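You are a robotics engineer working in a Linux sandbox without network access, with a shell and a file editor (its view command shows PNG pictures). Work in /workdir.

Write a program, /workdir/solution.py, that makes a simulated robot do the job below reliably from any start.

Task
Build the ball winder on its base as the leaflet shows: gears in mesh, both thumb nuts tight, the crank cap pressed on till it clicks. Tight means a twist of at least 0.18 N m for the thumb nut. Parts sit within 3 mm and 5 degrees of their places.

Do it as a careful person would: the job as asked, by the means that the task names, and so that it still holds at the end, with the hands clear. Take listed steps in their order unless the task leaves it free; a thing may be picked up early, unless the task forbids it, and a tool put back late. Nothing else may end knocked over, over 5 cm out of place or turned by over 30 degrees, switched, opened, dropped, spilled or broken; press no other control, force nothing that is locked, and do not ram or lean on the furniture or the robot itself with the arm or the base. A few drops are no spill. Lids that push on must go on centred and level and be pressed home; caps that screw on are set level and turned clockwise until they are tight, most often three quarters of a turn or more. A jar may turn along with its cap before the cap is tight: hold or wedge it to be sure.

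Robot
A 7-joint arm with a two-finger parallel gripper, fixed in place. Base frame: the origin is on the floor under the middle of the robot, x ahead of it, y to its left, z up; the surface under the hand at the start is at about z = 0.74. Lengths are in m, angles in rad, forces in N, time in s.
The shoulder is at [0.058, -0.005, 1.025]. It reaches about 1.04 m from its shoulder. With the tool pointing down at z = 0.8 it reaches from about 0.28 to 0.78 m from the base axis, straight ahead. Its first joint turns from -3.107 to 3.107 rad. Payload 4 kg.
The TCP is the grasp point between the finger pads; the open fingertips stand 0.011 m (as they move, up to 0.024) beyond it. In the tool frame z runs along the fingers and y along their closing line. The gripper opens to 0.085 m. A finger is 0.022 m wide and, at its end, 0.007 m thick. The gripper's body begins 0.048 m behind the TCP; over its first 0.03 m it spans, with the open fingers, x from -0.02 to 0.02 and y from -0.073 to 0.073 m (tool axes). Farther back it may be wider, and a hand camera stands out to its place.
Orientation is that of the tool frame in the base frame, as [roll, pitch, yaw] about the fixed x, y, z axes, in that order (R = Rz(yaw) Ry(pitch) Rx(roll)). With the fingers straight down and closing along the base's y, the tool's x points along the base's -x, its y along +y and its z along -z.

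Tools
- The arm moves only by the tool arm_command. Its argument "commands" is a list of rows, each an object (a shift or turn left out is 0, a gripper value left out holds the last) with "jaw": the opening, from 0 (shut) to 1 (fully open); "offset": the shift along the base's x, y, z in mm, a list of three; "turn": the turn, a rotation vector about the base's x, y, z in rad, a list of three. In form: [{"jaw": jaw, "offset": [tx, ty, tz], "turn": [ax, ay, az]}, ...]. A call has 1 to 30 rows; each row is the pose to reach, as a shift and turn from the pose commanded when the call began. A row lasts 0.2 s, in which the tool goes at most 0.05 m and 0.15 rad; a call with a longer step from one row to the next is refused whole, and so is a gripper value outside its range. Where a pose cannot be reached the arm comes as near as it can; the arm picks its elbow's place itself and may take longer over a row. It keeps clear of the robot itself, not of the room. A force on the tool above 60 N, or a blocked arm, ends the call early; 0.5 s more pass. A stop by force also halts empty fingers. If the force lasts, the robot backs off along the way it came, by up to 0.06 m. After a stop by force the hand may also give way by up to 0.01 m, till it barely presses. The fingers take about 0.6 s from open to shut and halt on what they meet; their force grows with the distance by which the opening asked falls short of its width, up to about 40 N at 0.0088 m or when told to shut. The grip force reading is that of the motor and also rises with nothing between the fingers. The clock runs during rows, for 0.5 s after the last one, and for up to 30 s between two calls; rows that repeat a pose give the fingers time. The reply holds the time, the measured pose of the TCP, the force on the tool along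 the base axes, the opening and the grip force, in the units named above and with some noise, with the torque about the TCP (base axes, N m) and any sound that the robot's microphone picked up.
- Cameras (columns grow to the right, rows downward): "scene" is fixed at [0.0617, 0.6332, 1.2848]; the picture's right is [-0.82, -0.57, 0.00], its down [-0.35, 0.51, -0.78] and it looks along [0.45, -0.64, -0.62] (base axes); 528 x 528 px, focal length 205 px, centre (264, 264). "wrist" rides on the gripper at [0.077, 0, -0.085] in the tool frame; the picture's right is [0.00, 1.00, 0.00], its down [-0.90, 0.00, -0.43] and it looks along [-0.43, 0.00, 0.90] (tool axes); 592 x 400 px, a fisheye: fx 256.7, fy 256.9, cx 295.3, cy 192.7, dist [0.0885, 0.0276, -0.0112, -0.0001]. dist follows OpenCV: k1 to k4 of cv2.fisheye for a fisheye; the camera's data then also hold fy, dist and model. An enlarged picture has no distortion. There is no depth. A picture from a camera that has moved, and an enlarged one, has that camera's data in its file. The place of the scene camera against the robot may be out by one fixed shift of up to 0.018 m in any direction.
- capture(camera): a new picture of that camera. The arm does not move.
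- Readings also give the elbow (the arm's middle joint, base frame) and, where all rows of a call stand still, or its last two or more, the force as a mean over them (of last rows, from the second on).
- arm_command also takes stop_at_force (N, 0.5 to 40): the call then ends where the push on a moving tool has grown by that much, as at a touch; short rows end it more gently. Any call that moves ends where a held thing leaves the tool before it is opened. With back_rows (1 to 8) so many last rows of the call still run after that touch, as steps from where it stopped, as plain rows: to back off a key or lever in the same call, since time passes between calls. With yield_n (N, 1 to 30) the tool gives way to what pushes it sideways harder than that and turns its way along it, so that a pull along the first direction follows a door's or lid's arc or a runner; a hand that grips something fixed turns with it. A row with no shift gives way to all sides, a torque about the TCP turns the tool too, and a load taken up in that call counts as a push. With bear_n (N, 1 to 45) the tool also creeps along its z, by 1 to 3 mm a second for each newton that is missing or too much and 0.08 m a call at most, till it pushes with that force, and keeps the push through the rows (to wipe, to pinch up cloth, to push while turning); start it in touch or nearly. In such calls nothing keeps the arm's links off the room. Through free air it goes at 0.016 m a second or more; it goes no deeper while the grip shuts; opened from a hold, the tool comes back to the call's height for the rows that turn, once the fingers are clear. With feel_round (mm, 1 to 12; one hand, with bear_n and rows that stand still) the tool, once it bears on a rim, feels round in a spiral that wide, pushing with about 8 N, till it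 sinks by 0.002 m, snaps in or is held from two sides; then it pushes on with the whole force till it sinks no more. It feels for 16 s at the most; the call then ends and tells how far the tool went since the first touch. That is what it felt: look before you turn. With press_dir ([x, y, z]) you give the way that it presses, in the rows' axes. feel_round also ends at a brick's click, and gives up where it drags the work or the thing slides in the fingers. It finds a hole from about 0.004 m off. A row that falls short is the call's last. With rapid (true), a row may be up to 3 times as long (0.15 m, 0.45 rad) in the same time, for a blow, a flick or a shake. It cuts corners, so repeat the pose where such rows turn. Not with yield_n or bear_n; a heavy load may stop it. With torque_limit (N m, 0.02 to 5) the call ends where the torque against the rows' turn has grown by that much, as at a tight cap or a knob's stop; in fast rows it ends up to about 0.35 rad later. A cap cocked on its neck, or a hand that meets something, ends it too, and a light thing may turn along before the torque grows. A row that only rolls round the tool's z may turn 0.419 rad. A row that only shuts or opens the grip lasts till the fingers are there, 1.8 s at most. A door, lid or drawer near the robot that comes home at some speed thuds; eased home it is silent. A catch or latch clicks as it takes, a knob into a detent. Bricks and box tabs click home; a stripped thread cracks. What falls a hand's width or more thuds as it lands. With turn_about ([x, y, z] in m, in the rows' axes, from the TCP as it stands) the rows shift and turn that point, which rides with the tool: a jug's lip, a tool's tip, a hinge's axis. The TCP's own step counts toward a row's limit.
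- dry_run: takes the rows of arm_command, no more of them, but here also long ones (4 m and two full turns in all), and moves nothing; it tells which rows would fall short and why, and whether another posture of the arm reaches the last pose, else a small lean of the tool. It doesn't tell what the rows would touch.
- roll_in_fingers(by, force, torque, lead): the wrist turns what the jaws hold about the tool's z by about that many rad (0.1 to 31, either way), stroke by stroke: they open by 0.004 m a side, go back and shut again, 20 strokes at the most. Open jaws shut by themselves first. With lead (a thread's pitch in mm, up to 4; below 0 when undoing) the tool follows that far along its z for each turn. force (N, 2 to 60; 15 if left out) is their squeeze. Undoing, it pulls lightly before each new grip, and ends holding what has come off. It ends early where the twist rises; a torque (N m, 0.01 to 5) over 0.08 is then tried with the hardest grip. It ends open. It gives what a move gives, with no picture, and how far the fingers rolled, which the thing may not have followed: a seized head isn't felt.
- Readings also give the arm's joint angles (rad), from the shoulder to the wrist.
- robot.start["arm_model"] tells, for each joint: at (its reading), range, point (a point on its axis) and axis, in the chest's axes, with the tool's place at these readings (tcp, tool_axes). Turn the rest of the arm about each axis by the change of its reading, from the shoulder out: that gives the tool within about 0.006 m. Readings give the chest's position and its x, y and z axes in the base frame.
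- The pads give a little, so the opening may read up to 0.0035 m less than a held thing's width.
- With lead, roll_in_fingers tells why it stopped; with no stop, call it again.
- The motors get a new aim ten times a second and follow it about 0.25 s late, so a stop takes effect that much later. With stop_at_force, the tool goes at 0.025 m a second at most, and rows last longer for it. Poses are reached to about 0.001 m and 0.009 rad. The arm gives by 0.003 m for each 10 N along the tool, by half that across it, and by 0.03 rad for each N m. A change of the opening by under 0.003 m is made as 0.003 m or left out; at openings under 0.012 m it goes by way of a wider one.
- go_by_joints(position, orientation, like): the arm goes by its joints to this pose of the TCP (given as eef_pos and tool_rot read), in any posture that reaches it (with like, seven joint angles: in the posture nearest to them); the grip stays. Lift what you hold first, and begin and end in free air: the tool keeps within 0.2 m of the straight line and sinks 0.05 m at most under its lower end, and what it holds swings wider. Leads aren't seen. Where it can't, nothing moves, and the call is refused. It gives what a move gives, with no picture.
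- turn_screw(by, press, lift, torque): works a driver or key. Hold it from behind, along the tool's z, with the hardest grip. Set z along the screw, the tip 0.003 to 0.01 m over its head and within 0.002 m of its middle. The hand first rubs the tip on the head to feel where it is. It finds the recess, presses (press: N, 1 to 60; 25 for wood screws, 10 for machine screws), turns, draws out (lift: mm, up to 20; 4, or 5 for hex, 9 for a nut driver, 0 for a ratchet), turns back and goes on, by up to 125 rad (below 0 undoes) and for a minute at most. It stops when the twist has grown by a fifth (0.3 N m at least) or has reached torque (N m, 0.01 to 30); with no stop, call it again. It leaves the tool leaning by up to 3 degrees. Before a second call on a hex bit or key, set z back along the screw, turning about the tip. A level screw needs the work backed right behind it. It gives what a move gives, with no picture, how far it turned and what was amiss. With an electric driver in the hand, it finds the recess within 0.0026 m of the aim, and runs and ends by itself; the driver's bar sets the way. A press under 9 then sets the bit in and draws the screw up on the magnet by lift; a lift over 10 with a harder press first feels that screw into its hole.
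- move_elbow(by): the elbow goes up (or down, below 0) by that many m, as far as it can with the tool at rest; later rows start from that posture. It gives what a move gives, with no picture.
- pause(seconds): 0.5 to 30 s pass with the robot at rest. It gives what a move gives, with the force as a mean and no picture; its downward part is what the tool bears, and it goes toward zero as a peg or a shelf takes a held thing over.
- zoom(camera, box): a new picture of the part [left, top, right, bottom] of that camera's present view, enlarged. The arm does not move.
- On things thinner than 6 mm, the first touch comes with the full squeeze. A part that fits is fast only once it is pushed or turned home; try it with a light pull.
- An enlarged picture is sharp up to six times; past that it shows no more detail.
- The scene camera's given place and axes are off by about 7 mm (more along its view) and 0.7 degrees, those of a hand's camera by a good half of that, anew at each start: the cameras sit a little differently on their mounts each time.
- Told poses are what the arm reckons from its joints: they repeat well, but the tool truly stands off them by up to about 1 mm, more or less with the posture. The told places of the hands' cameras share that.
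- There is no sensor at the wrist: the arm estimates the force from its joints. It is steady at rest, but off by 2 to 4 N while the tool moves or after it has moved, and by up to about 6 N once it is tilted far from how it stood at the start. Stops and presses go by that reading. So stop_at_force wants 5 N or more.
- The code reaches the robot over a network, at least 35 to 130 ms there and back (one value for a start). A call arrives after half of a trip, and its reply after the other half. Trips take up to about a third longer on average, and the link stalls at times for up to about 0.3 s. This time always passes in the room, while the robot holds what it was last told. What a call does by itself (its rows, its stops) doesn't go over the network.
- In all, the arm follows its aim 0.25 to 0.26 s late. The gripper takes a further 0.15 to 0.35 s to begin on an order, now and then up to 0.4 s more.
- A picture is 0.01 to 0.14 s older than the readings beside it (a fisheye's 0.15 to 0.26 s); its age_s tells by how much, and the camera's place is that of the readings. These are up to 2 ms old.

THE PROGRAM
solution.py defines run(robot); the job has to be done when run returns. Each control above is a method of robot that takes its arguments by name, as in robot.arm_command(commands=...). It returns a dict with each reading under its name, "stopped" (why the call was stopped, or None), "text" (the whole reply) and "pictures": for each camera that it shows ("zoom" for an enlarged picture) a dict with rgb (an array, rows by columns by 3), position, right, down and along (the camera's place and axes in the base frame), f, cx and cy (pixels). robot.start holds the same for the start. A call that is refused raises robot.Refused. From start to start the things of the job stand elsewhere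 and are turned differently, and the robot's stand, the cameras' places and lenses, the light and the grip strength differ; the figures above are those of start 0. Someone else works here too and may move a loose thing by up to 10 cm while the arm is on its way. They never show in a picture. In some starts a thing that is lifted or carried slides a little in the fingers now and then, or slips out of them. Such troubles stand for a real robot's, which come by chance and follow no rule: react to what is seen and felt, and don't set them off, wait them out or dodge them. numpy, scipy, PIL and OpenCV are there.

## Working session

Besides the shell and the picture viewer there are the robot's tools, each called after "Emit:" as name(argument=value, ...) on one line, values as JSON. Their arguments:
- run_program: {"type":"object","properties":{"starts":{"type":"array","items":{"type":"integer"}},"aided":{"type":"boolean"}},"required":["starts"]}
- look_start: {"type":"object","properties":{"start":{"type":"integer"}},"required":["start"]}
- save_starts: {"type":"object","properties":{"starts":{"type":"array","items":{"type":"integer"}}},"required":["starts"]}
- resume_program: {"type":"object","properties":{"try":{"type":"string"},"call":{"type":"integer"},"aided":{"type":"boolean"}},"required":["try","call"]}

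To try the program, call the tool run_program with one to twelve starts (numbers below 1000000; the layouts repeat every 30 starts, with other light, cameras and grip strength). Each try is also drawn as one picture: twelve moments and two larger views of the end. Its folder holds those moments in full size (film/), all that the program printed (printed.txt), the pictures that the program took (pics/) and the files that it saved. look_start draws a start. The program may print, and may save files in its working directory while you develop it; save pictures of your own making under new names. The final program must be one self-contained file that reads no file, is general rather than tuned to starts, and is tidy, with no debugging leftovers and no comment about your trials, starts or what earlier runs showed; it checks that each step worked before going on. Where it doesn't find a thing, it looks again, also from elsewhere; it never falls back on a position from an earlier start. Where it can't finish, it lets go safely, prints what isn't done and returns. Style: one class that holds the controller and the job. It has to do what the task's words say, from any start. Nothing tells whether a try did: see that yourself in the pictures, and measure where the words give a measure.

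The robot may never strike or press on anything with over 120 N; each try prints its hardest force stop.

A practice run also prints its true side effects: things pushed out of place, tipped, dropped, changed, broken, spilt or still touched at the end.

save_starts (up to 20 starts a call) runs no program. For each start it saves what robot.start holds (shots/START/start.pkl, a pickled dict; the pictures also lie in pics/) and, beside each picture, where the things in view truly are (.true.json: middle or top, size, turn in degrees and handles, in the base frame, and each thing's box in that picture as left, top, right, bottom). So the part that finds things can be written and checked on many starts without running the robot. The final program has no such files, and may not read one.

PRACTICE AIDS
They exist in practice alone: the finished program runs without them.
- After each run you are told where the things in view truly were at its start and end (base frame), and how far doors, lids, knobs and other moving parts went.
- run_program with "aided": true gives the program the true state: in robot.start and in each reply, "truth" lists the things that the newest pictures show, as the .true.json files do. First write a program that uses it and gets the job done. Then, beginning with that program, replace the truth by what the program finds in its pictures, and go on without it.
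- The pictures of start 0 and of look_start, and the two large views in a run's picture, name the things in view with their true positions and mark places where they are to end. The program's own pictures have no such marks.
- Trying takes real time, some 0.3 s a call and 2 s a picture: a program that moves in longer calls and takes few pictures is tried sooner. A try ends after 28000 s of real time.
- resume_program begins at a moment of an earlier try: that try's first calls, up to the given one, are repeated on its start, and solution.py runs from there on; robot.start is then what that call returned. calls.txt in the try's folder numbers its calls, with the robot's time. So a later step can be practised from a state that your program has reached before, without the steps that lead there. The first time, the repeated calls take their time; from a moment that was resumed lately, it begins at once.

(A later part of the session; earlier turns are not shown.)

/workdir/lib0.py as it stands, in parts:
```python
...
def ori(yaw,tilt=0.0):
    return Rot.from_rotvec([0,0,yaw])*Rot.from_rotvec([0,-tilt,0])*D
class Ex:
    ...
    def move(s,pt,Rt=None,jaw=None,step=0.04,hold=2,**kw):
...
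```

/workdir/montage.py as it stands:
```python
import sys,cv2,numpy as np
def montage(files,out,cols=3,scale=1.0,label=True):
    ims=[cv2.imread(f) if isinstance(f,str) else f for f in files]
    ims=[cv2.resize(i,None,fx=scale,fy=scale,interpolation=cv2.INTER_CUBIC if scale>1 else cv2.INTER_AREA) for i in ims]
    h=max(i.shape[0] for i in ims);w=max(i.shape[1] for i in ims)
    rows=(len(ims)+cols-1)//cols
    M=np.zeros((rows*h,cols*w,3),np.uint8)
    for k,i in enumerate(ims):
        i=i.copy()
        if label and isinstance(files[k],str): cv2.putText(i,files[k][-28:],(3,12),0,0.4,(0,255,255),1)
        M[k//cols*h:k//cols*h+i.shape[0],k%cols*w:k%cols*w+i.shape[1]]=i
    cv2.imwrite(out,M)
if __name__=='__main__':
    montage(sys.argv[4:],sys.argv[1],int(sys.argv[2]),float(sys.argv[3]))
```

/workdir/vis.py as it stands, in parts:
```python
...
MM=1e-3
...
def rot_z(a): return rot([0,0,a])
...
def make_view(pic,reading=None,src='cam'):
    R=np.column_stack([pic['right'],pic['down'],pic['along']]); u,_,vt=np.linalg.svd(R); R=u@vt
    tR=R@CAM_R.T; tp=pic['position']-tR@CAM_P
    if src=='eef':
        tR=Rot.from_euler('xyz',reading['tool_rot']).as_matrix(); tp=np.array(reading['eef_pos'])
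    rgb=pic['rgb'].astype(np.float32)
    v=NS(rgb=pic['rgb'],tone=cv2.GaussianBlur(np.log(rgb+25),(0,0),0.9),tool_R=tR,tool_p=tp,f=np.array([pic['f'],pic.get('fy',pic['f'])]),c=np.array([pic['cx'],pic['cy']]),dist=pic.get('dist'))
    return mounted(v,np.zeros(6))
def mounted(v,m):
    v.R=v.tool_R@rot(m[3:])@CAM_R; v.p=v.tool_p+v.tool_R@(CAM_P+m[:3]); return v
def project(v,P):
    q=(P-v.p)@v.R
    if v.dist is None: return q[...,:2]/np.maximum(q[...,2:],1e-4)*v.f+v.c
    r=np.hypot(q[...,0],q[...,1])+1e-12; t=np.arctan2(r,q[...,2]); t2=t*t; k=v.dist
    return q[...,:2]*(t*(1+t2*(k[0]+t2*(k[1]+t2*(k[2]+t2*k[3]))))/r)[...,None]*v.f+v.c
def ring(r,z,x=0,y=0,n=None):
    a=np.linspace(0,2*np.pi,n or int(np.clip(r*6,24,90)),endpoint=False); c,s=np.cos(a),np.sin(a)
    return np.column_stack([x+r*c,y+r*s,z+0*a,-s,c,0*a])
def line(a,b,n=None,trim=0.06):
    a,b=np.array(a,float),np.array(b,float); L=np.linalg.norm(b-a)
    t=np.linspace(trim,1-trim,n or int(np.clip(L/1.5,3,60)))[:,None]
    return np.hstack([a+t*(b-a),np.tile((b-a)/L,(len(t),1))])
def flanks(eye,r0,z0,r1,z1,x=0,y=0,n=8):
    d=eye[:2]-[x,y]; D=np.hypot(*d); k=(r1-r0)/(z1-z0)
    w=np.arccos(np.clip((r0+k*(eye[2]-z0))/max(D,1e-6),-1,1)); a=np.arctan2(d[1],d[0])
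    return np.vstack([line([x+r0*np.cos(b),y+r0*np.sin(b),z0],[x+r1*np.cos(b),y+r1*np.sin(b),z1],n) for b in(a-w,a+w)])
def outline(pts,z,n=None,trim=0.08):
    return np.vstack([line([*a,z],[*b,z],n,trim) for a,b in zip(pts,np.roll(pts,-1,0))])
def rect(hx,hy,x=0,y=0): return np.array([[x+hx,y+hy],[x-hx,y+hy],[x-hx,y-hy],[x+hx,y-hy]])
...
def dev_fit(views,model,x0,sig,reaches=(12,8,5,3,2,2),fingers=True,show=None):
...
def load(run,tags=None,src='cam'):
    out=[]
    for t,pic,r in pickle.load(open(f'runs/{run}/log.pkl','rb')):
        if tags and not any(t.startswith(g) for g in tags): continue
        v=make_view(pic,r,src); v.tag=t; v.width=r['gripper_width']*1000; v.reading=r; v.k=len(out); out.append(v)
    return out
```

View /tmp/m.png

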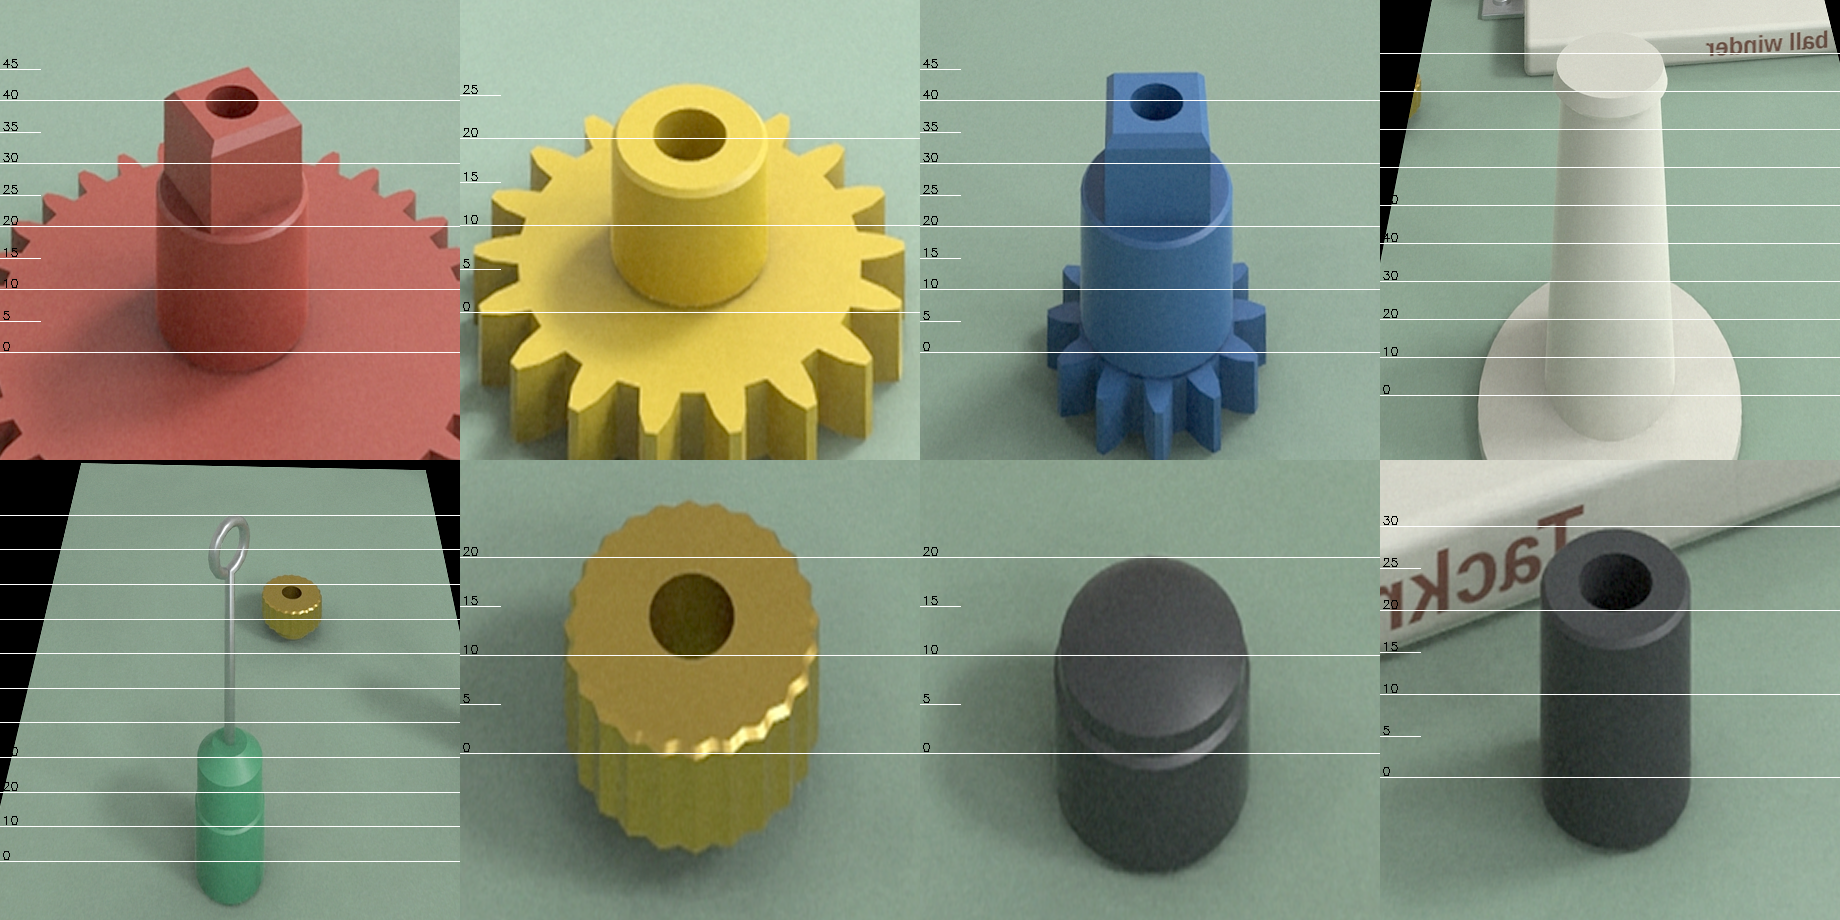

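```bash
cd /workdir; cat > m_parts2.py <<'E'
from vis import *
from montage import montage
import sys
M=np.array([-0.05,4.15,-1.06,-5.48,6.62,-5.83])*MM
VV=load('006_start0')
def teeth(n,r0,w0,r1,w1,z):
    E=[]
    for k in range(n):
        R=rot_z(2*np.pi*k/n)
        rm=(r0+r1)/2
        for s in(-1,1): E.append(line(R@[r0,s*w0,z],R@[r1,s*w1,z],2,0.3))
        E.append(line(R@[r1,-w1,z],R@[r1,w1,z],1,0.5))
        R=rot_z(2*np.pi*(k+.5)/n); E.append(line(R@[r0,-1,z],R@[r0,1,z],1,0.5))
    return np.vstack(E)
def gear(n):
    def f(g,eye):
        E=[teeth(n,g.r0,g.w0,g.r1,g.w1,g.zd),ring(g.rb,g.H),flanks(eye,g.rh,g.zd+1,g.rh,g.zh-1),ring(g.rh-g.ch,g.zh),ring(g.rh,g.zh-g.ch)]
        S=[('round',0,0,0,g.zd,g.r0,g.r0),('round',0,0,0,g.zh-g.ch,g.rh,g.rh)]
        if n!=18:
            E+=[outline(rect(g.s,g.s),g.H-g.cz),outline(rect(g.s-g.cs,g.s-g.cs),g.H)]+[line([*c,g.zh],[*c,g.H-g.cz]) for c in rect(g.s,g.s)]; S.append(('box',0,0,0,g.H-g.cz,g.s,g.s))
        return E,S
    return f
def spacer(g,eye): return [ring(g.rb,g.H),ring(g.r-g.ch,g.H),ring(g.r,g.H-g.ch),ring(g.r,g.z0),flanks(eye,g.r,1,g.r,23)],[('round',0,0,0,g.H-g.ch,g.r,g.r)]
def nut(g,eye): return [ring(g.rb,g.H),ring(g.r-g.ch,g.H),ring(g.r,g.z0),flanks(eye,g.r,4,g.r,14)],[('round',0,0,g.z0,g.H,g.r,g.r-g.ch)]
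def cap(g,eye): return [ring(g.r,g.z0),ring(g.r,g.z1),ring(g.r2,g.z2),flanks(eye,g.r,1,g.r,10)],[('round',0,0,0,g.z1,g.r,g.r),('round',0,0,g.z1,g.z2,g.r2,g.r2)]
def cone(g,eye): return [ring(g.r,g.zf),ring(g.r,g.z0),ring(g.rt,g.H),ring(g.rk,g.zk),flanks(eye,g.r0,5,g.r1,78,n=20)],[('round',0,0,0,g.zf,g.r,g.r),('round',0,0,0,80,g.r0,g.r1),('round',0,0,g.zk,g.H,g.rk,g.rt)]
def guide(g,eye):
    a=np.linspace(0,2*np.pi,24,endpoint=False); C=np.column_stack([g.R*np.cos(a),0*a,g.zr+g.R*np.sin(a)]); T=np.column_stack([-np.sin(a),0*a,np.cos(a)]); N=np.cross(T,eye-C); N/=np.linalg.norm(N,axis=1,keepdims=True)
    return [ring(g.r,g.z0),flanks(eye,g.r,1,g.r,28,n=12),ring(g.r,g.z1),ring(g.r2,g.z2),flanks(eye,g.rw,38,g.rw,80,n=12),ring(g.r,g.zg),np.hstack([C+g.rt*N,T]),np.hstack([C-g.rt*N,T])],[('round',0,0,0,g.z1,g.r,g.r),('round',0,0,g.z1,g.z2,g.r,g.r2)]
def crank(g,eye):
    pts=np.array([[-g.b,-g.w],[g.xs,-g.w],[g.xe,-g.we],[g.xe,g.we],[g.xs,g.w],[-g.b,g.w]])
    return [outline(rect(g.s,g.s),g.H),outline(pts,g.H-1),ring(g.rt,g.zt,g.xk,0),ring(g.rk,g.zk,g.xk,0)],[('round',g.xk,0,12,g.zk,7,g.rk),('round',g.xk,0,g.zk,g.zt,g.rk,g.rt)]
def plate(g,eye): return [outline(rect(g.hx,g.hy),g.H,40),ring(g.rs,g.H,115),ring(g.rs,g.H,-115),ring(g.rl,g.H,45.1),ring(g.rl2,g.H,-55.5),ring(g.rm,g.H,-17.7)],[]
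D=np.radians
G=dict(zd=8,rb=4.3,H=41,rh=12,zh=27,ch=0.7,s=8,cs=1.3,cz=1.5)
J={'large':(gear(32),[504,449,-165],dict(G,r0=37,w0=2.2,r1=42,w1=0.8)),
'middle':(gear(18),[489,553,160],dict(zd=8,rb=4.3,H=21,rh=9,zh=21,ch=0.7,r0=19.5,w0=2,r1=24.5,w1=0.8)),
'small':(gear(12),[359,232,38],dict(G,r0=12.2,w0=2,r1=17,w1=0.7)),
'spacer':(spacer,[495,194,0],dict(rb=4.4,H=24,r=9,ch=0.7,z0=0.5)),
'nut':(nut,[503,-40,0],dict(rb=4.3,H=15,r=12.8,ch=0.5,z0=4)),
'cap':(cap,[708,10,0],dict(r=10,z0=0,z1=10,r2=9.6,z2=12.5)),
'cone':(cone,[388,38,0],dict(r=34,zf=4,z0=0,rt=14,H=88,rk=15,zk=84,r0=17,r1=13)),
'guide':(guide,[598,-187,-72+90],dict(r=10,z0=0,z1=30,r2=5,z2=35,rw=1.6,zg=16,R=8,zr=91,rt=1.5)),
'crank':(crank,[645-20*np.cos(D(-35)),-93-20*np.sin(D(-35)),-35],dict(b=13.5,w=13.5,xs=13.5,xe=53,we=7,s=8.3,H=12,rt=5,zt=48,xk=45,rk=9,zk=43)),
'plate':(plate,[708,370,-79],dict(hx=128,hy=20,H=17,rs=4.5,rl=12.5,rl2=12.5,rm=4.5))}
I=[]
for n in sys.argv[1:] or J:
    fn,(X,Y,A),d=J[n]; V=[v for v in VV if v.tag.startswith(n)]
    for v in V: mounted(v,M)
    names=list(d)
    def model(x,v):
        R=rot_z(D(x[3])); p=x[:3]*MM; E,S=fn(NS(**dict(zip(names,x[4:]))),(v.p-p)@R/MM); return R,p,np.vstack(E),S
    x=np.array([X,Y,739.6,A]+list(d.values()),float)
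    x,*_=dev_fit(V,model,x,[3,3,1,3]+[0]*len(d),(10,7,5))
    x,sd,st,ims=dev_fit(V,model,x,[3,3,1,3]+[0 if k=='H' and n!='crank' else 0.7 for k in d],(6,5,4,3,2,2))
    print(n,np.round(x[:4],2),' '.join(f'{k}={a:.2f}' for k,a in zip(names,x[4:])),[float(s[1]) for s in st])
    I.append(ims[0 if n in('plate','large') else 1])
    if n in('crank','guide'): I.append(ims[0])
montage(I,'/tmp/m.png',4,0.55)
E
python3 m_parts2.py
```

```text
large [ 503.28  448.72  739.35 -164.5 ] zd=7.87 rb=4.16 H=41.00 rh=12.02 zh=26.84 ch=0.64 s=8.01 cs=1.23 cz=1.54 r0=37.03 w0=2.29 r1=42.12 w1=0.98 [0.27, 0.81, 0.96]
middle [489.13 552.79 739.64 160.24] zd=7.96 rb=4.22 H=21.00 rh=9.01 zh=20.94 ch=0.61 r0=19.63 w0=2.29 r1=24.75 w1=0.93 [0.43, 0.92, 0.98]
small [358.26 232.37 739.69  38.36] zd=7.36 rb=4.19 H=41.00 rh=12.03 zh=27.46 ch=0.63 s=8.02 cs=1.23 cz=1.50 r0=11.71 w0=2.37 r1=17.28 w1=0.95 [0.37, 0.52, 0.93]
spacer [494.96 194.32 739.49  -0.  ] rb=4.40 H=24.00 r=8.97 ch=0.60 z0=0.51 [0.86, 0.52, 0.35]
nut [503.25 -40.36 738.58  -0.  ] rb=4.34 H=15.00 r=12.67 ch=0.35 z0=4.08 [0.49, 0.37, 0.23]
cap [707.01  10.07 739.76   0.  ] r=9.93 z0=-0.01 z1=9.98 r2=9.36 z2=12.59 [0.46, 0.87, 0.82]
cone [387.95  37.61 739.65  -0.  ] r=34.03 zf=3.81 z0=0.07 rt=14.02 H=88.00 rk=15.01 zk=83.88 r0=17.25 r1=13.21 [0.87, 0.61, 0.35]
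guide [ 598.54 -187.38  739.1    16.65] r=9.80 z0=-1.26 z1=30.44 r2=4.98 z2=35.18 rw=1.45 zg=16.21 R=7.56 zr=91.28 rt=1.28 [0.65, 0.66, 0.41]
crank [627.95 -81.47 740.83 -34.62] b=13.50 w=13.46 xs=13.92 xe=52.75 we=7.29 s=8.27 H=12.26 rt=5.15 zt=48.15 xk=44.68 rk=9.10 zk=42.70 [0.5, 0.45, 0.4]
plate [708.24 370.5  738.55 -79.15] hx=128.72 hy=20.15 H=17.00 rs=4.33 rl=12.51 rl2=12.39 rm=4.21 [0.94, 0.88]
```

View /tmp/m.png

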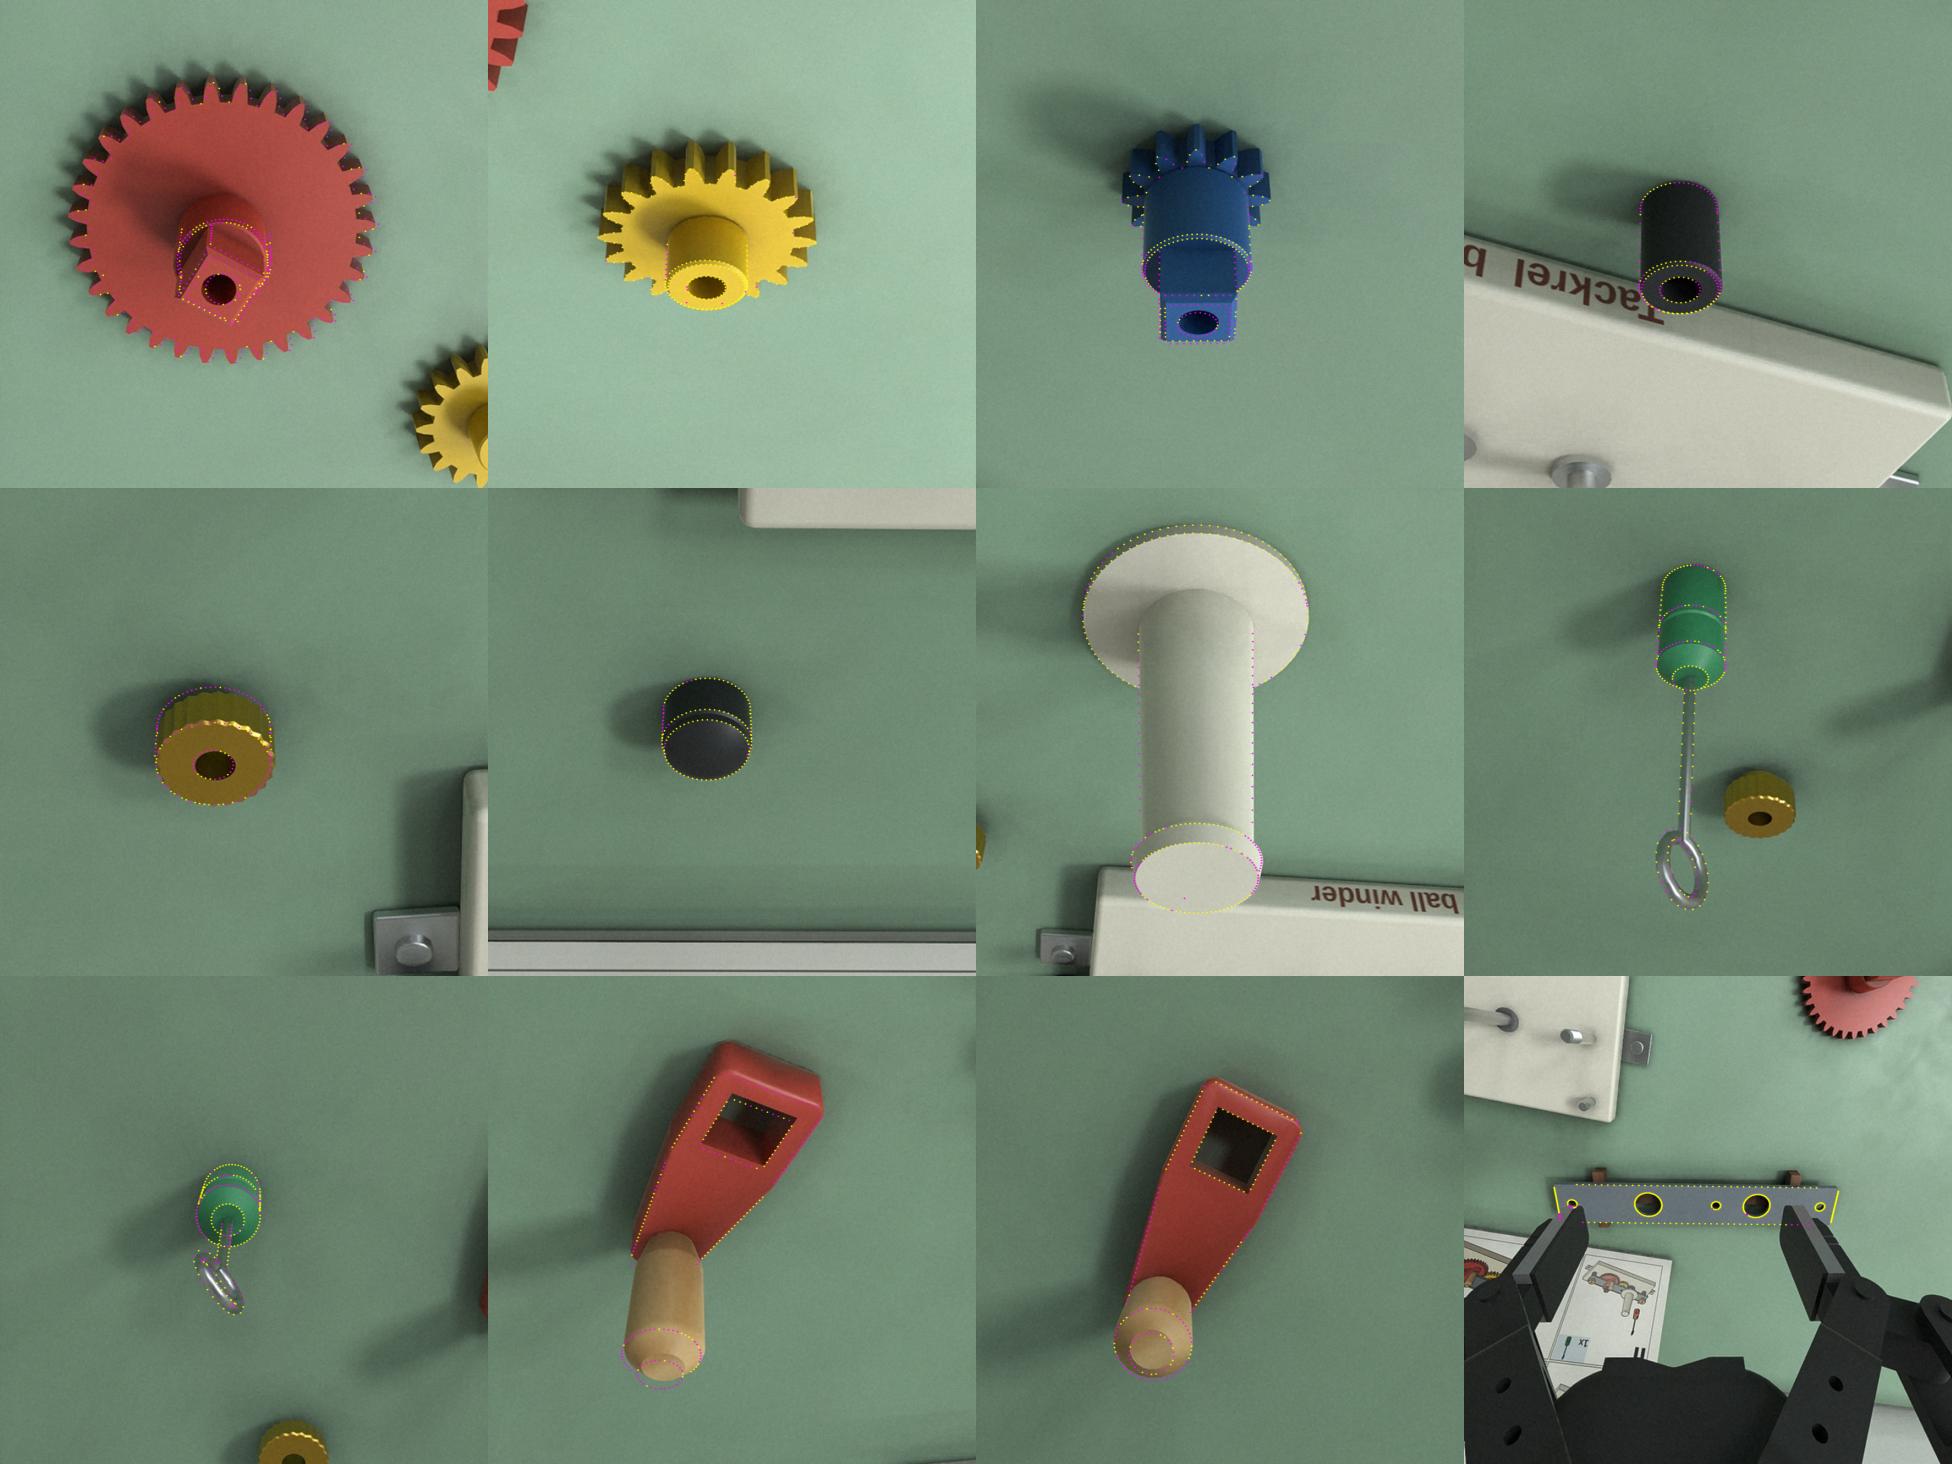

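```bash
cd /workdir; cat lib0.py - > solution.py <<'E'
_s,_c=0.4301,np.sqrt(1-0.4301**2)
CAM_R=np.array([[0,-_c,-_s],[1,0,0],[0,-_s,_c]]); CAM_P=np.array([0.0769,0,-0.0835])
def run(robot):
    e=Ex(robot)
    np.set_printoptions(precision=2,suppress=True)
    R0=ori(-np.pi/2); p0=np.array([0.42,-0.15,0.85])
    e.move([0.42,-0.15,0.95],R0,jaw=0.25); e.move(p0,R0)
    cmd=np.zeros(3)
    def look(tag):
        pic=robot.capture(camera='wrist')['pictures']['wrist']
        R=np.column_stack([pic['right'],pic['down'],pic['along']]); u,_,vt=np.linalg.svd(R); R=u@vt
        tR=R@CAM_R.T; tp=pic['position']-tR@CAM_P
        print(tag,'cmd',cmd,'cam-cmd',(tp-p0)*1000-cmd,(Rot.from_matrix(tR)*R0.inv()).as_rotvec()*1000,'eef-cmd',(e.p-p0)*1000-cmd,(e.R*R0.inv()).as_rotvec()*1000,e.last.get('mean force'))
    look('0')
    def step(d,n=1,hold=2):
        nonlocal cmd
        e.last=robot.arm_command(commands=[{'offset':list(np.array(d,float)*(k+1)/n)} for k in range(n)]+[{'offset':list(map(float,d))}]*hold); cmd=cmd+d; look('s')
    step([0,0,0])
    for d in [[0.3,0,0]]*3+[[-0.3,0,0]]*3+[[0,0.3,0]]*3+[[0,-0.3,0]]*3: step(d)
    for k in range(4): step([0,0,-10],2)
    step([0,0,10],2); step([0,0,-10],2);step([0,0,-30],3)
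    r=robot.arm_command(commands=[{'offset':[0,0,-1.0*k]} for k in range(1,26)],stop_at_force=5); e.last=r; print(r['text']); look('touch')
    for k in range(4): step([0,0,-1])
    for k in range(7): step([0,0,1])
E
```

```text
(no output)
```

Emit:
run_program(starts=[0])

```text
start 0: the program ran to its end; ended at 48 s after 67 calls; force stops 0; side effects: none; picture: runs/008_start0/film.png
truly, at the start (base frame, m): large gear middle [0.504, 0.449, 0.76], turned -165.0 degrees; middle gear middle [0.489, 0.553, 0.75], turned 160.0 degrees; small gear middle [0.359, 0.232, 0.76], turned 38.0 degrees; bridge plate middle [0.708, 0.37, 0.754], turned -79.0 degrees; spacer middle [0.619, 0.005, 0.752], turned 91.0 degrees; spacer middle [0.495, 0.194, 0.752], turned 163.0 degrees; crank middle [0.645, -0.093, 0.764], turned -35.0 degrees; winding cone middle [0.388, 0.038, 0.784], turned 52.0 degrees; yarn guide middle [0.598, -0.187, 0.791], turned -72.0 degrees; thumb nut middle [0.697, -0.198, 0.747], turned 111.0 degrees; thumb nut middle [0.503, -0.04, 0.747], turned 179.0 degrees; crank cap middle [0.708, 0.01, 0.748], turned 44.0 degrees; leaflet middle [0.884, 0.15, 0.873], turned -90.0 degrees
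truly, at the end (base frame, m): large gear middle [0.504, 0.449, 0.76], turned -165.0 degrees; middle gear middle [0.489, 0.553, 0.75], turned 160.0 degrees; small gear middle [0.359, 0.232, 0.76], turned 38.0 degrees; bridge plate middle [0.708, 0.37, 0.754], turned -79.0 degrees; spacer middle [0.495, 0.194, 0.752], turned 163.0 degrees; crank middle [0.645, -0.093, 0.764], turned -35.0 degrees; winding cone middle [0.388, 0.038, 0.784], turned 52.0 degrees; yarn guide middle [0.598, -0.187, 0.791], turned -72.0 degrees; thumb nut middle [0.697, -0.198, 0.747], turned 111.0 degrees; thumb nut middle [0.503, -0.04, 0.747], turned 179.0 degrees
5  0.09 -0.01] [-3.75 -0.12 -4.7 ] eef-cmd [-0.2  0.2  0.2] [-4.    0.42 -5.8 ] [0.69, 0.35, 0.45]
s cmd [ -0.  -0. -70.] cam-cmd [-1.06  0.48 -0.3 ] [-3.88 -0.09 -4.82] eef-cmd [-0.5  0.6  0. ] [-4.    0.42 -5.8 ] [1.32, 0.78, 0.65]
time: 35.1
eef_pos: [0.4195, -0.1499, 0.764]
tool_rot: [3.142, 0.004, 1.565]
wrist_force: [1.9, 1.0, 1.0]
moment: [-0.24, 0.19, 0.18]
gripper_width: 0.0213
grip_force: 0.0
joint angles: [-0.625, 0.689, -0.323, 2.04, 0.459, 0.482, 1.524]
elbow: [0.2722, -0.1601, 1.351]
joints allow a turn about the tool's z of: [6.109, -2.269]
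chest position: [-0.0002, -0.0, 1.0249]
chest axes: [[1.0, 0.0, 0.0], [0.0, 1.0, 0.0], [0.0, 0.0, 1.0]]
stopped in row 20: the force on the tool changed by as much as was asked; the commanded pose now lies on the row's line, as far along as the tool got
touch cmd [ -0.  -0. -70.] cam-cmd [ -0.78  -0.14 -16.38] [-2.9  -0.07 -4.98] eef-cmd [ -0.5   0.1 -16. ] [-4.    0.42 -5.8 ] None
s cmd [ -0.  -0. -71.] cam-cmd [ -0.83  -0.14 -15.38] [-2.88 -0.5  -4.78] eef-cmd [ -0.5   0.1 -15. ] [-4.    0.42 -5.8 ] [1.61, 1.34, 2.77]
s cmd [ -0.  -0. -72.] cam-cmd [ -0.82  -0.1  -14.41] [-2.41 -0.55 -4.73] eef-cmd [ -0.4   0.  -14. ] [-4.    0.42 -5.8 ] [1.13, 1.46, 5.27]
s cmd [ -0.  -0. -73.] cam-cmd [ -0.81  -0.17 -13.44] [-2.09 -0.57 -4.66] eef-cmd [ -0.4   0.  -13.1] [-4.    0.42 -5.8 ] [0.67, 1.58, 7.65]
s cmd [ -0.  -0. -74.] cam-cmd [ -0.72  -0.17 -12.45] [-2.   -0.47 -4.68] eef-cmd [ -0.4   0.  -12.1] [-4.    0.42 -5.8 ] [0.27, 1.73, 10.02]
s cmd [ -0.  -0. -73.] cam-cmd [ -0.81  -0.17 -13.44] [-2.09 -0.57 -4.61] eef-cmd [ -0.4   0.  -13.1] [-4.    0.42 -5.8 ] [0.63, 1.53, 7.81]
s cmd [ -0.  -0. -72.] cam-cmd [ -0.81  -0.19 -14.42] [-2.32 -0.57 -4.61] eef-cmd [ -0.4   0.  -14. ] [-4.    0.42 -5.8 ] [1.15, 1.39, 5.48]
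s cmd [ -0.  -0. -71.] cam-cmd [ -0.72  -0.13 -15.39] [-2.77 -0.47 -4.68] eef-cmd [ -0.4   0.  -15. ] [-4.    0.42 -5.8 ] [1.61, 1.25, 3.23]
s cmd [ -0.  -0. -70.] cam-cmd [ -0.84  -0.08 -16.34] [-3.32 -0.28 -4.77] eef-cmd [ -0.5   0.1 -16. ] [-4.    0.42 -5.8 ] [2.0, 1.23, 0.62]
s cmd [ -0.  -0. -69.] cam-cmd [ -0.95  -0.02 -16.3 ] [-3.86 -0.51 -5.08] eef-cmd [ -0.3   0.2 -16. ] [-5.    0.42 -5.8 ] [2.52, 1.21, 0.33]
s cmd [ -0.  -0. -68.] cam-cmd [ -0.75  -0.12 -16.4 ] [-3.9  -0.44 -4.99] eef-cmd [ -0.3   0.  -16. ] [-5.    0.42 -5.8 ] [2.46, 1.47, -0.51]
s cmd [ -0.  -0. -67.] cam-cmd [ -0.86  -0.05 -16.37] [-4.22 -0.26 -4.89] eef-cmd [ -0.4   0.1 -16.1] [-5.    0.42 -5.8 ] [1.66, 1.12, -0.53]
```

```bash
cd /workdir; cat runs/008_start0/printed.txt
```

```text
0 cmd [0. 0. 0.] cam-cmd [-0.75  0.48 -0.  ] [-3.88 -0.1  -4.6 ] eef-cmd [-0.5  0.6  0.3] [-4.    0.42 -5.8 ] [1.85, 0.18, -0.54]
s cmd [0. 0. 0.] cam-cmd [-0.61  0.48  0.2 ] [-3.88 -0.59 -4.7 ] eef-cmd [-0.3  0.6  0.6] [-4.    0.42 -5.8 ] [1.81, 0.04, -0.84]
s cmd [0.3 0.  0. ] cam-cmd [-0.92  0.48  0.2 ] [-3.88 -0.59 -4.75] eef-cmd [-0.7  0.6  0.5] [-4.    0.42 -5.8 ] [1.81, 0.05, -0.84]
s cmd [0.6 0.  0. ] cam-cmd [-0.59 -0.34  0.22] [-4.11 -0.73 -4.61] eef-cmd [-0.2  0.   0.6] [-4.    0.42 -5.8 ] [0.58, -0.27, -0.13]
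s cmd [0.9 0.  0. ] cam-cmd [-0.22  0.08  0.29] [-3.79 -0.52 -4.66] eef-cmd [0.4 0.4 0.3] [-4.    0.42 -5.8 ] [0.4, 0.0, -0.12]
s cmd [0.6 0.  0. ] cam-cmd [-0.2  -0.03  0.21] [-4.02 -0.73 -4.66] eef-cmd [0.4 0.3 0.2] [-5.    0.42 -5.8 ] [0.5, 0.32, -0.43]
s cmd [0.3 0.  0. ] cam-cmd [-0.01 -0.02  0.19] [-3.79 -0.57 -4.66] eef-cmd [0.6 0.3 0.1] [-4.    0.42 -5.8 ] [0.59, 0.26, -0.6]
s cmd [-0.  0.  0.] cam-cmd [-0.74 -0.62  0.1 ] [-3.88 -0.49 -4.99] eef-cmd [ 0.  -0.3  0.1] [-5.    0.42 -5.8 ] [1.17, 1.37, -0.15]
s cmd [-0.   0.3  0. ] cam-cmd [-1.21  0.09 -0.01] [-3.75 -0.66 -4.8 ] eef-cmd [-0.9  0.1  0.5] [-5.    0.42 -5.8 ] [1.39, 0.4, -0.14]
s cmd [-0.   0.6  0. ] cam-cmd [-0.27  0.38 -0.1 ] [-3.84 -0.02 -4.77] eef-cmd [0.  0.7 0.3] [-4.    0.42 -5.8 ] [1.27, -0.72, -0.37]
s cmd [-0.   0.9  0. ] cam-cmd [-0.26  0.08 -0.1 ] [-3.88 -0.07 -4.77] eef-cmd [0.  0.4 0.4] [-5.    0.42 -5.8 ] [1.26, -0.77, -0.36]
s cmd [-0.   0.6  0. ] cam-cmd [-0.26  0.38 -0.1 ] [-3.88 -0.07 -4.72] eef-cmd [0.  0.7 0.4] [-4.    0.42 -5.8 ] [1.26, -0.77, -0.35]
s cmd [-0.   0.3  0. ] cam-cmd [-0.25  0.68 -0.1 ] [-3.88 -0.12 -4.7 ] eef-cmd [0.  1.  0.4] [-4.    0.42 -5.8 ] [1.26, -0.77, -0.35]
s cmd [-0. -0.  0.] cam-cmd [-0.35  0.48 -0.1 ] [-3.88  0.02 -4.58] eef-cmd [-0.1  0.8  0.4] [-4.    0.42 -5.8 ] [1.04, -0.03, -0.31]
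s cmd [ -0.  -0. -10.] cam-cmd [-0.48  0.31  0.07] [-3.53 -0.09 -5.03] eef-cmd [0.1 0.5 0.2] [-4.    0.42 -5.8 ] [-0.06, 1.32, 1.72]
s cmd [ -0.  -0. -20.] cam-cmd [-0.72  0.08  0.09] [-3.79 -0.4  -4.59] eef-cmd [-0.2  0.4  0.6] [-5.    0.42 -5.8 ] [1.89, -0.81, -0.19]
s cmd [ -0.  -0. -30.] cam-cmd [-0.57  0.2  -0.12] [-3.66 -0.11 -4.91] eef-cmd [0.  0.2 0.3] [-4.    0.42 -5.8 ] [1.86, 0.82, 0.84]
s cmd [ -0.  -0. -40.] cam-cmd [-0.93 -0.11 -0.01] [-3.75 -0.31 -4.66] eef-cmd [-0.7  0.2  0.3] [-4.    0.42 -5.8 ] [1.68, 1.09, 0.57]
s cmd [ -0.  -0. -30.] cam-cmd [-0.66  0.49  0.29] [-3.75 -0.23 -4.93] eef-cmd [0.1 0.6 0.5] [-5.    0.42 -5.8 ] [0.41, -0.36, -3.15]
s cmd [ -0.  -0. -40.] cam-cmd [-0.55  0.09 -0.01] [-3.75 -0.12 -4.7 ] eef-cmd [-0.2  0.2  0.2] [-4.    0.42 -5.8 ] [0.69, 0.35, 0.45]
s cmd [ -0.  -0. -70.] cam-cmd [-1.06  0.48 -0.3 ] [-3.88 -0.09 -4.82] eef-cmd [-0.5  0.6  0. ] [-4.    0.42 -5.8 ] [1.32, 0.78, 0.65]
time: 35.1
eef_pos: [0.4195, -0.1499, 0.764]
tool_rot: [3.142, 0.004, 1.565]
wrist_force: [1.9, 1.0, 1.0]
moment: [-0.24, 0.19, 0.18]
gripper_width: 0.0213
grip_force: 0.0
joint angles: [-0.625, 0.689, -0.323, 2.04, 0.459, 0.482, 1.524]
elbow: [0.2722, -0.1601, 1.351]
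joints allow a turn about the tool's z of: [6.109, -2.269]
chest position: [-0.0002, -0.0, 1.0249]
chest axes: [[1.0, 0.0, 0.0], [0.0, 1.0, 0.0], [0.0, 0.0, 1.0]]
stopped in row 20: the force on the tool changed by as much as was asked; the commanded pose now lies on the row's line, as far along as the tool got
touch cmd [ -0.  -0. -70.] cam-cmd [ -0.78  -0.14 -16.38] [-2.9  -0.07 -4.98] eef-cmd [ -0.5   0.1 -16. ] [-4.    0.42 -5.8 ] None
s cmd [ -0.  -0. -71.] cam-cmd [ -0.83  -0.14 -15.38] [-2.88 -0.5  -4.78] eef-cmd [ -0.5   0.1 -15. ] [-4.    0.42 -5.8 ] [1.61, 1.34, 2.77]
s cmd [ -0.  -0. -72.] cam-cmd [ -0.82  -0.1  -14.41] [-2.41 -0.55 -4.73] eef-cmd [ -0.4   0.  -14. ] [-4.    0.42 -5.8 ] [1.13, 1.46, 5.27]
s cmd [ -0.  -0. -73.] cam-cmd [ -0.81  -0.17 -13.44] [-2.09 -0.57 -4.66] eef-cmd [ -0.4   0.  -13.1] [-4.    0.42 -5.8 ] [0.67, 1.58, 7.65]
s cmd [ -0.  -0. -74.] cam-cmd [ -0.72  -0.17 -12.45] [-2.   -0.47 -4.68] eef-cmd [ -0.4   0.  -12.1] [-4.    0.42 -5.8 ] [0.27, 1.73, 10.02]
s cmd [ -0.  -0. -73.] cam-cmd [ -0.81  -0.17 -13.44] [-2.09 -0.57 -4.61] eef-cmd [ -0.4   0.  -13.1] [-4.    0.42 -5.8 ] [0.63, 1.53, 7.81]
s cmd [ -0.  -0. -72.] cam-cmd [ -0.81  -0.19 -14.42] [-2.32 -0.57 -4.61] eef-cmd [ -0.4   0.  -14. ] [-4.    0.42 -5.8 ] [1.15, 1.39, 5.48]
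s cmd [ -0.  -0. -71.] cam-cmd [ -0.72  -0.13 -15.39] [-2.77 -0.47 -4.68] eef-cmd [ -0.4   0.  -15. ] [-4.    0.42 -5.8 ] [1.61, 1.25, 3.23]
s cmd [ -0.  -0. -70.] cam-cmd [ -0.84  -0.08 -16.34] [-3.32 -0.28 -4.77] eef-cmd [ -0.5   0.1 -16. ] [-4.    0.42 -5.8 ] [2.0, 1.23, 0.62]
s cmd [ -0.  -0. -69.] cam-cmd [ -0.95  -0.02 -16.3 ] [-3.86 -0.51 -5.08] eef-cmd [ -0.3   0.2 -16. ] [-5.    0.42 -5.8 ] [2.52, 1.21, 0.33]
s cmd [ -0.  -0. -68.] cam-cmd [ -0.75  -0.12 -16.4 ] [-3.9  -0.44 -4.99] eef-cmd [ -0.3   0.  -16. ] [-5.    0.42 -5.8 ] [2.46, 1.47, -0.51]
s cmd [ -0.  -0. -67.] cam-cmd [ -0.86  -0.05 -16.37] [-4.22 -0.26 -4.89] eef-cmd [ -0.4   0.1 -16.1] [-5.    0.42 -5.8 ] [1.66, 1.12, -0.53]
```

```bash
cd /workdir; df -h . /tmp | cat; cat > m_col.py <<'E'
from vis import *
from montage import montage
import json,collections
np.set_printoptions(precision=2,suppress=True,linewidth=200)
def tints(rgb):
    t=np.log(cv2.GaussianBlur(rgb.astype(np.float32),(0,0),0.6)+8)
    a,b,l=t[...,0]-t[...,1],t[...,2]-t[...,1],t[...,1]
    green=(a<-0.1)&(b<-0.03)&(l>3.9)
    ma,mb=np.median(a[green]),np.median(b[green])
    tab=((np.hypot(a-ma,b-mb)<0.09)&(l>3.8)).astype(np.float32)
    def spread(x):
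        s=cv2.resize(np.dstack([x*tab,tab]),None,fx=1/8,fy=1/8,interpolation=cv2.INTER_AREA)
        s=cv2.GaussianBlur(s,(0,0),4)+0.002*s.mean((0,1))
        return cv2.resize(s[...,0]/s[...,1],x.shape[::-1])
    return np.dstack([x-spread(x) for x in(a,b,l)]),(ma,mb,np.median(l[green]))
S=collections.defaultdict(list)
off={'large gear':[(25,0,8),(0,25,8),(-25,0,8),(0,-25,8),(0,0,20)],'middle gear':[(14,0,8),(-14,0,8),(0,14,8),(0,-14,8)],'small gear':[(0,0,15),(0,0,25)],'bridge plate':[(80,8,17),(-80,8,17),(10,0,17),(-90,-8,17)],'spacer':[(0,0,12)],'crank':[(5,0,12),(-5,0,6)],'winding cone':[(0,0,40),(0,0,70),(25,0,4),(-25,0,4)],'yarn guide':[(0,0,15),(0,0,22)],'thumb nut':[(8,0,15),(-8,0,15),(0,8,15),(0,-8,15)],'crank cap':[(0,0,10)]}
ims=[]
for s in range(40):
    d=pickle.load(open(f'shots/{s}/start.pkl','rb')); v=make_view(d['pictures']['wrist']); T,m=tints(v.rgb); S['table'].append(m)
    for x in json.load(open(f'shots/{s}/pics/000_wrist.true.json'))['things']:
        if x['name'] not in off or 'box' not in x: continue
        c=np.array(x['centre']); b=x['box']
        if b[3]>235 or b[0]<20 or b[2]>570 or b[1]<0: continue
        sh=np.array([(b[0]+b[2])/2,(b[1]+b[3])/2])-project(v,c) if x['name'] in('spacer','crank cap','thumb nut') else 0
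        q=[T[tuple(np.round(project(v,c*[1,1,0]+[0,0,.74]+rot_z(np.radians(x['yaw']))@o*MM)+sh).astype(int)[::-1])] for o in np.array(off[x['name']],float)]
        S[x['name']].append(np.median(q,0))
    if s in(3,8,9,21,24,33): ims.append(np.clip(128+T[...,[1,2,0]]*[160,80,160],0,255).astype(np.uint8))
for n,l in S.items(): print(n,len(l),*[np.percentile(np.array(l)[:,k],[0,10,50,90,100]) for k in range(3)])
montage(ims,'/tmp/m.png',3)
E
python3 m_col.py
```

```text
Filesystem      Size  Used Avail Use% Mounted on
/dev/vda        252G  1.6G   80G   2% /
/dev/vda        252G  1.6G   80G   2% /
table 40 [-0.24 -0.19 -0.15 -0.12 -0.1 ] [-0.26 -0.2  -0.15 -0.1  -0.09] [4.74 4.95 5.08 5.28 5.41]
large gear 28 [0.66 0.8  0.96 1.03 1.05] [-0.03 -0.01  0.01  0.04  0.06] [-0.89 -0.84 -0.79 -0.63 -0.42]
spacer 40 [0.03 0.09 0.13 0.15 0.17] [0.1  0.11 0.15 0.17 0.18] [-2.34 -1.76 -1.05 -0.92 -0.75]
crank 17 [0.31 0.56 0.97 1.05 1.11] [-0.21 -0.12 -0.    0.02  0.03] [-1.15 -0.87 -0.74 -0.31  0.24]
yarn guide 7 [-0.55 -0.54 -0.47 -0.39 -0.28] [-0.2  -0.2  -0.18 -0.15 -0.12] [-0.31 -0.22 -0.13 -0.08 -0.06]
thumb nut 41 [0.27 0.3  0.37 0.4  0.42] [-0.75 -0.69 -0.6  -0.45 -0.32] [-0.47 -0.45 -0.31 -0.22 -0.1 ]
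middle gear 28 [0.24 0.28 0.33 0.36 0.37] [-1.12 -1.08 -0.86 -0.57 -0.45] [-0.24 -0.17 -0.05 -0.    0.01]
small gear 23 [-0.39 -0.36 -0.33 -0.27 -0.25] [0.46 0.48 0.53 0.57 0.59] [-1.05 -0.97 -0.59 -0.38 -0.36]
crank cap 22 [0.11 0.13 0.14 0.15 0.16] [0.12 0.14 0.16 0.18 0.18] [-0.99 -0.95 -0.91 -0.84 -0.75]
winding cone 14 [0.15 0.16 0.18 0.19 0.2 ] [0.03 0.06 0.08 0.09 0.09] [0.09 0.26 0.33 0.41 0.45]
```

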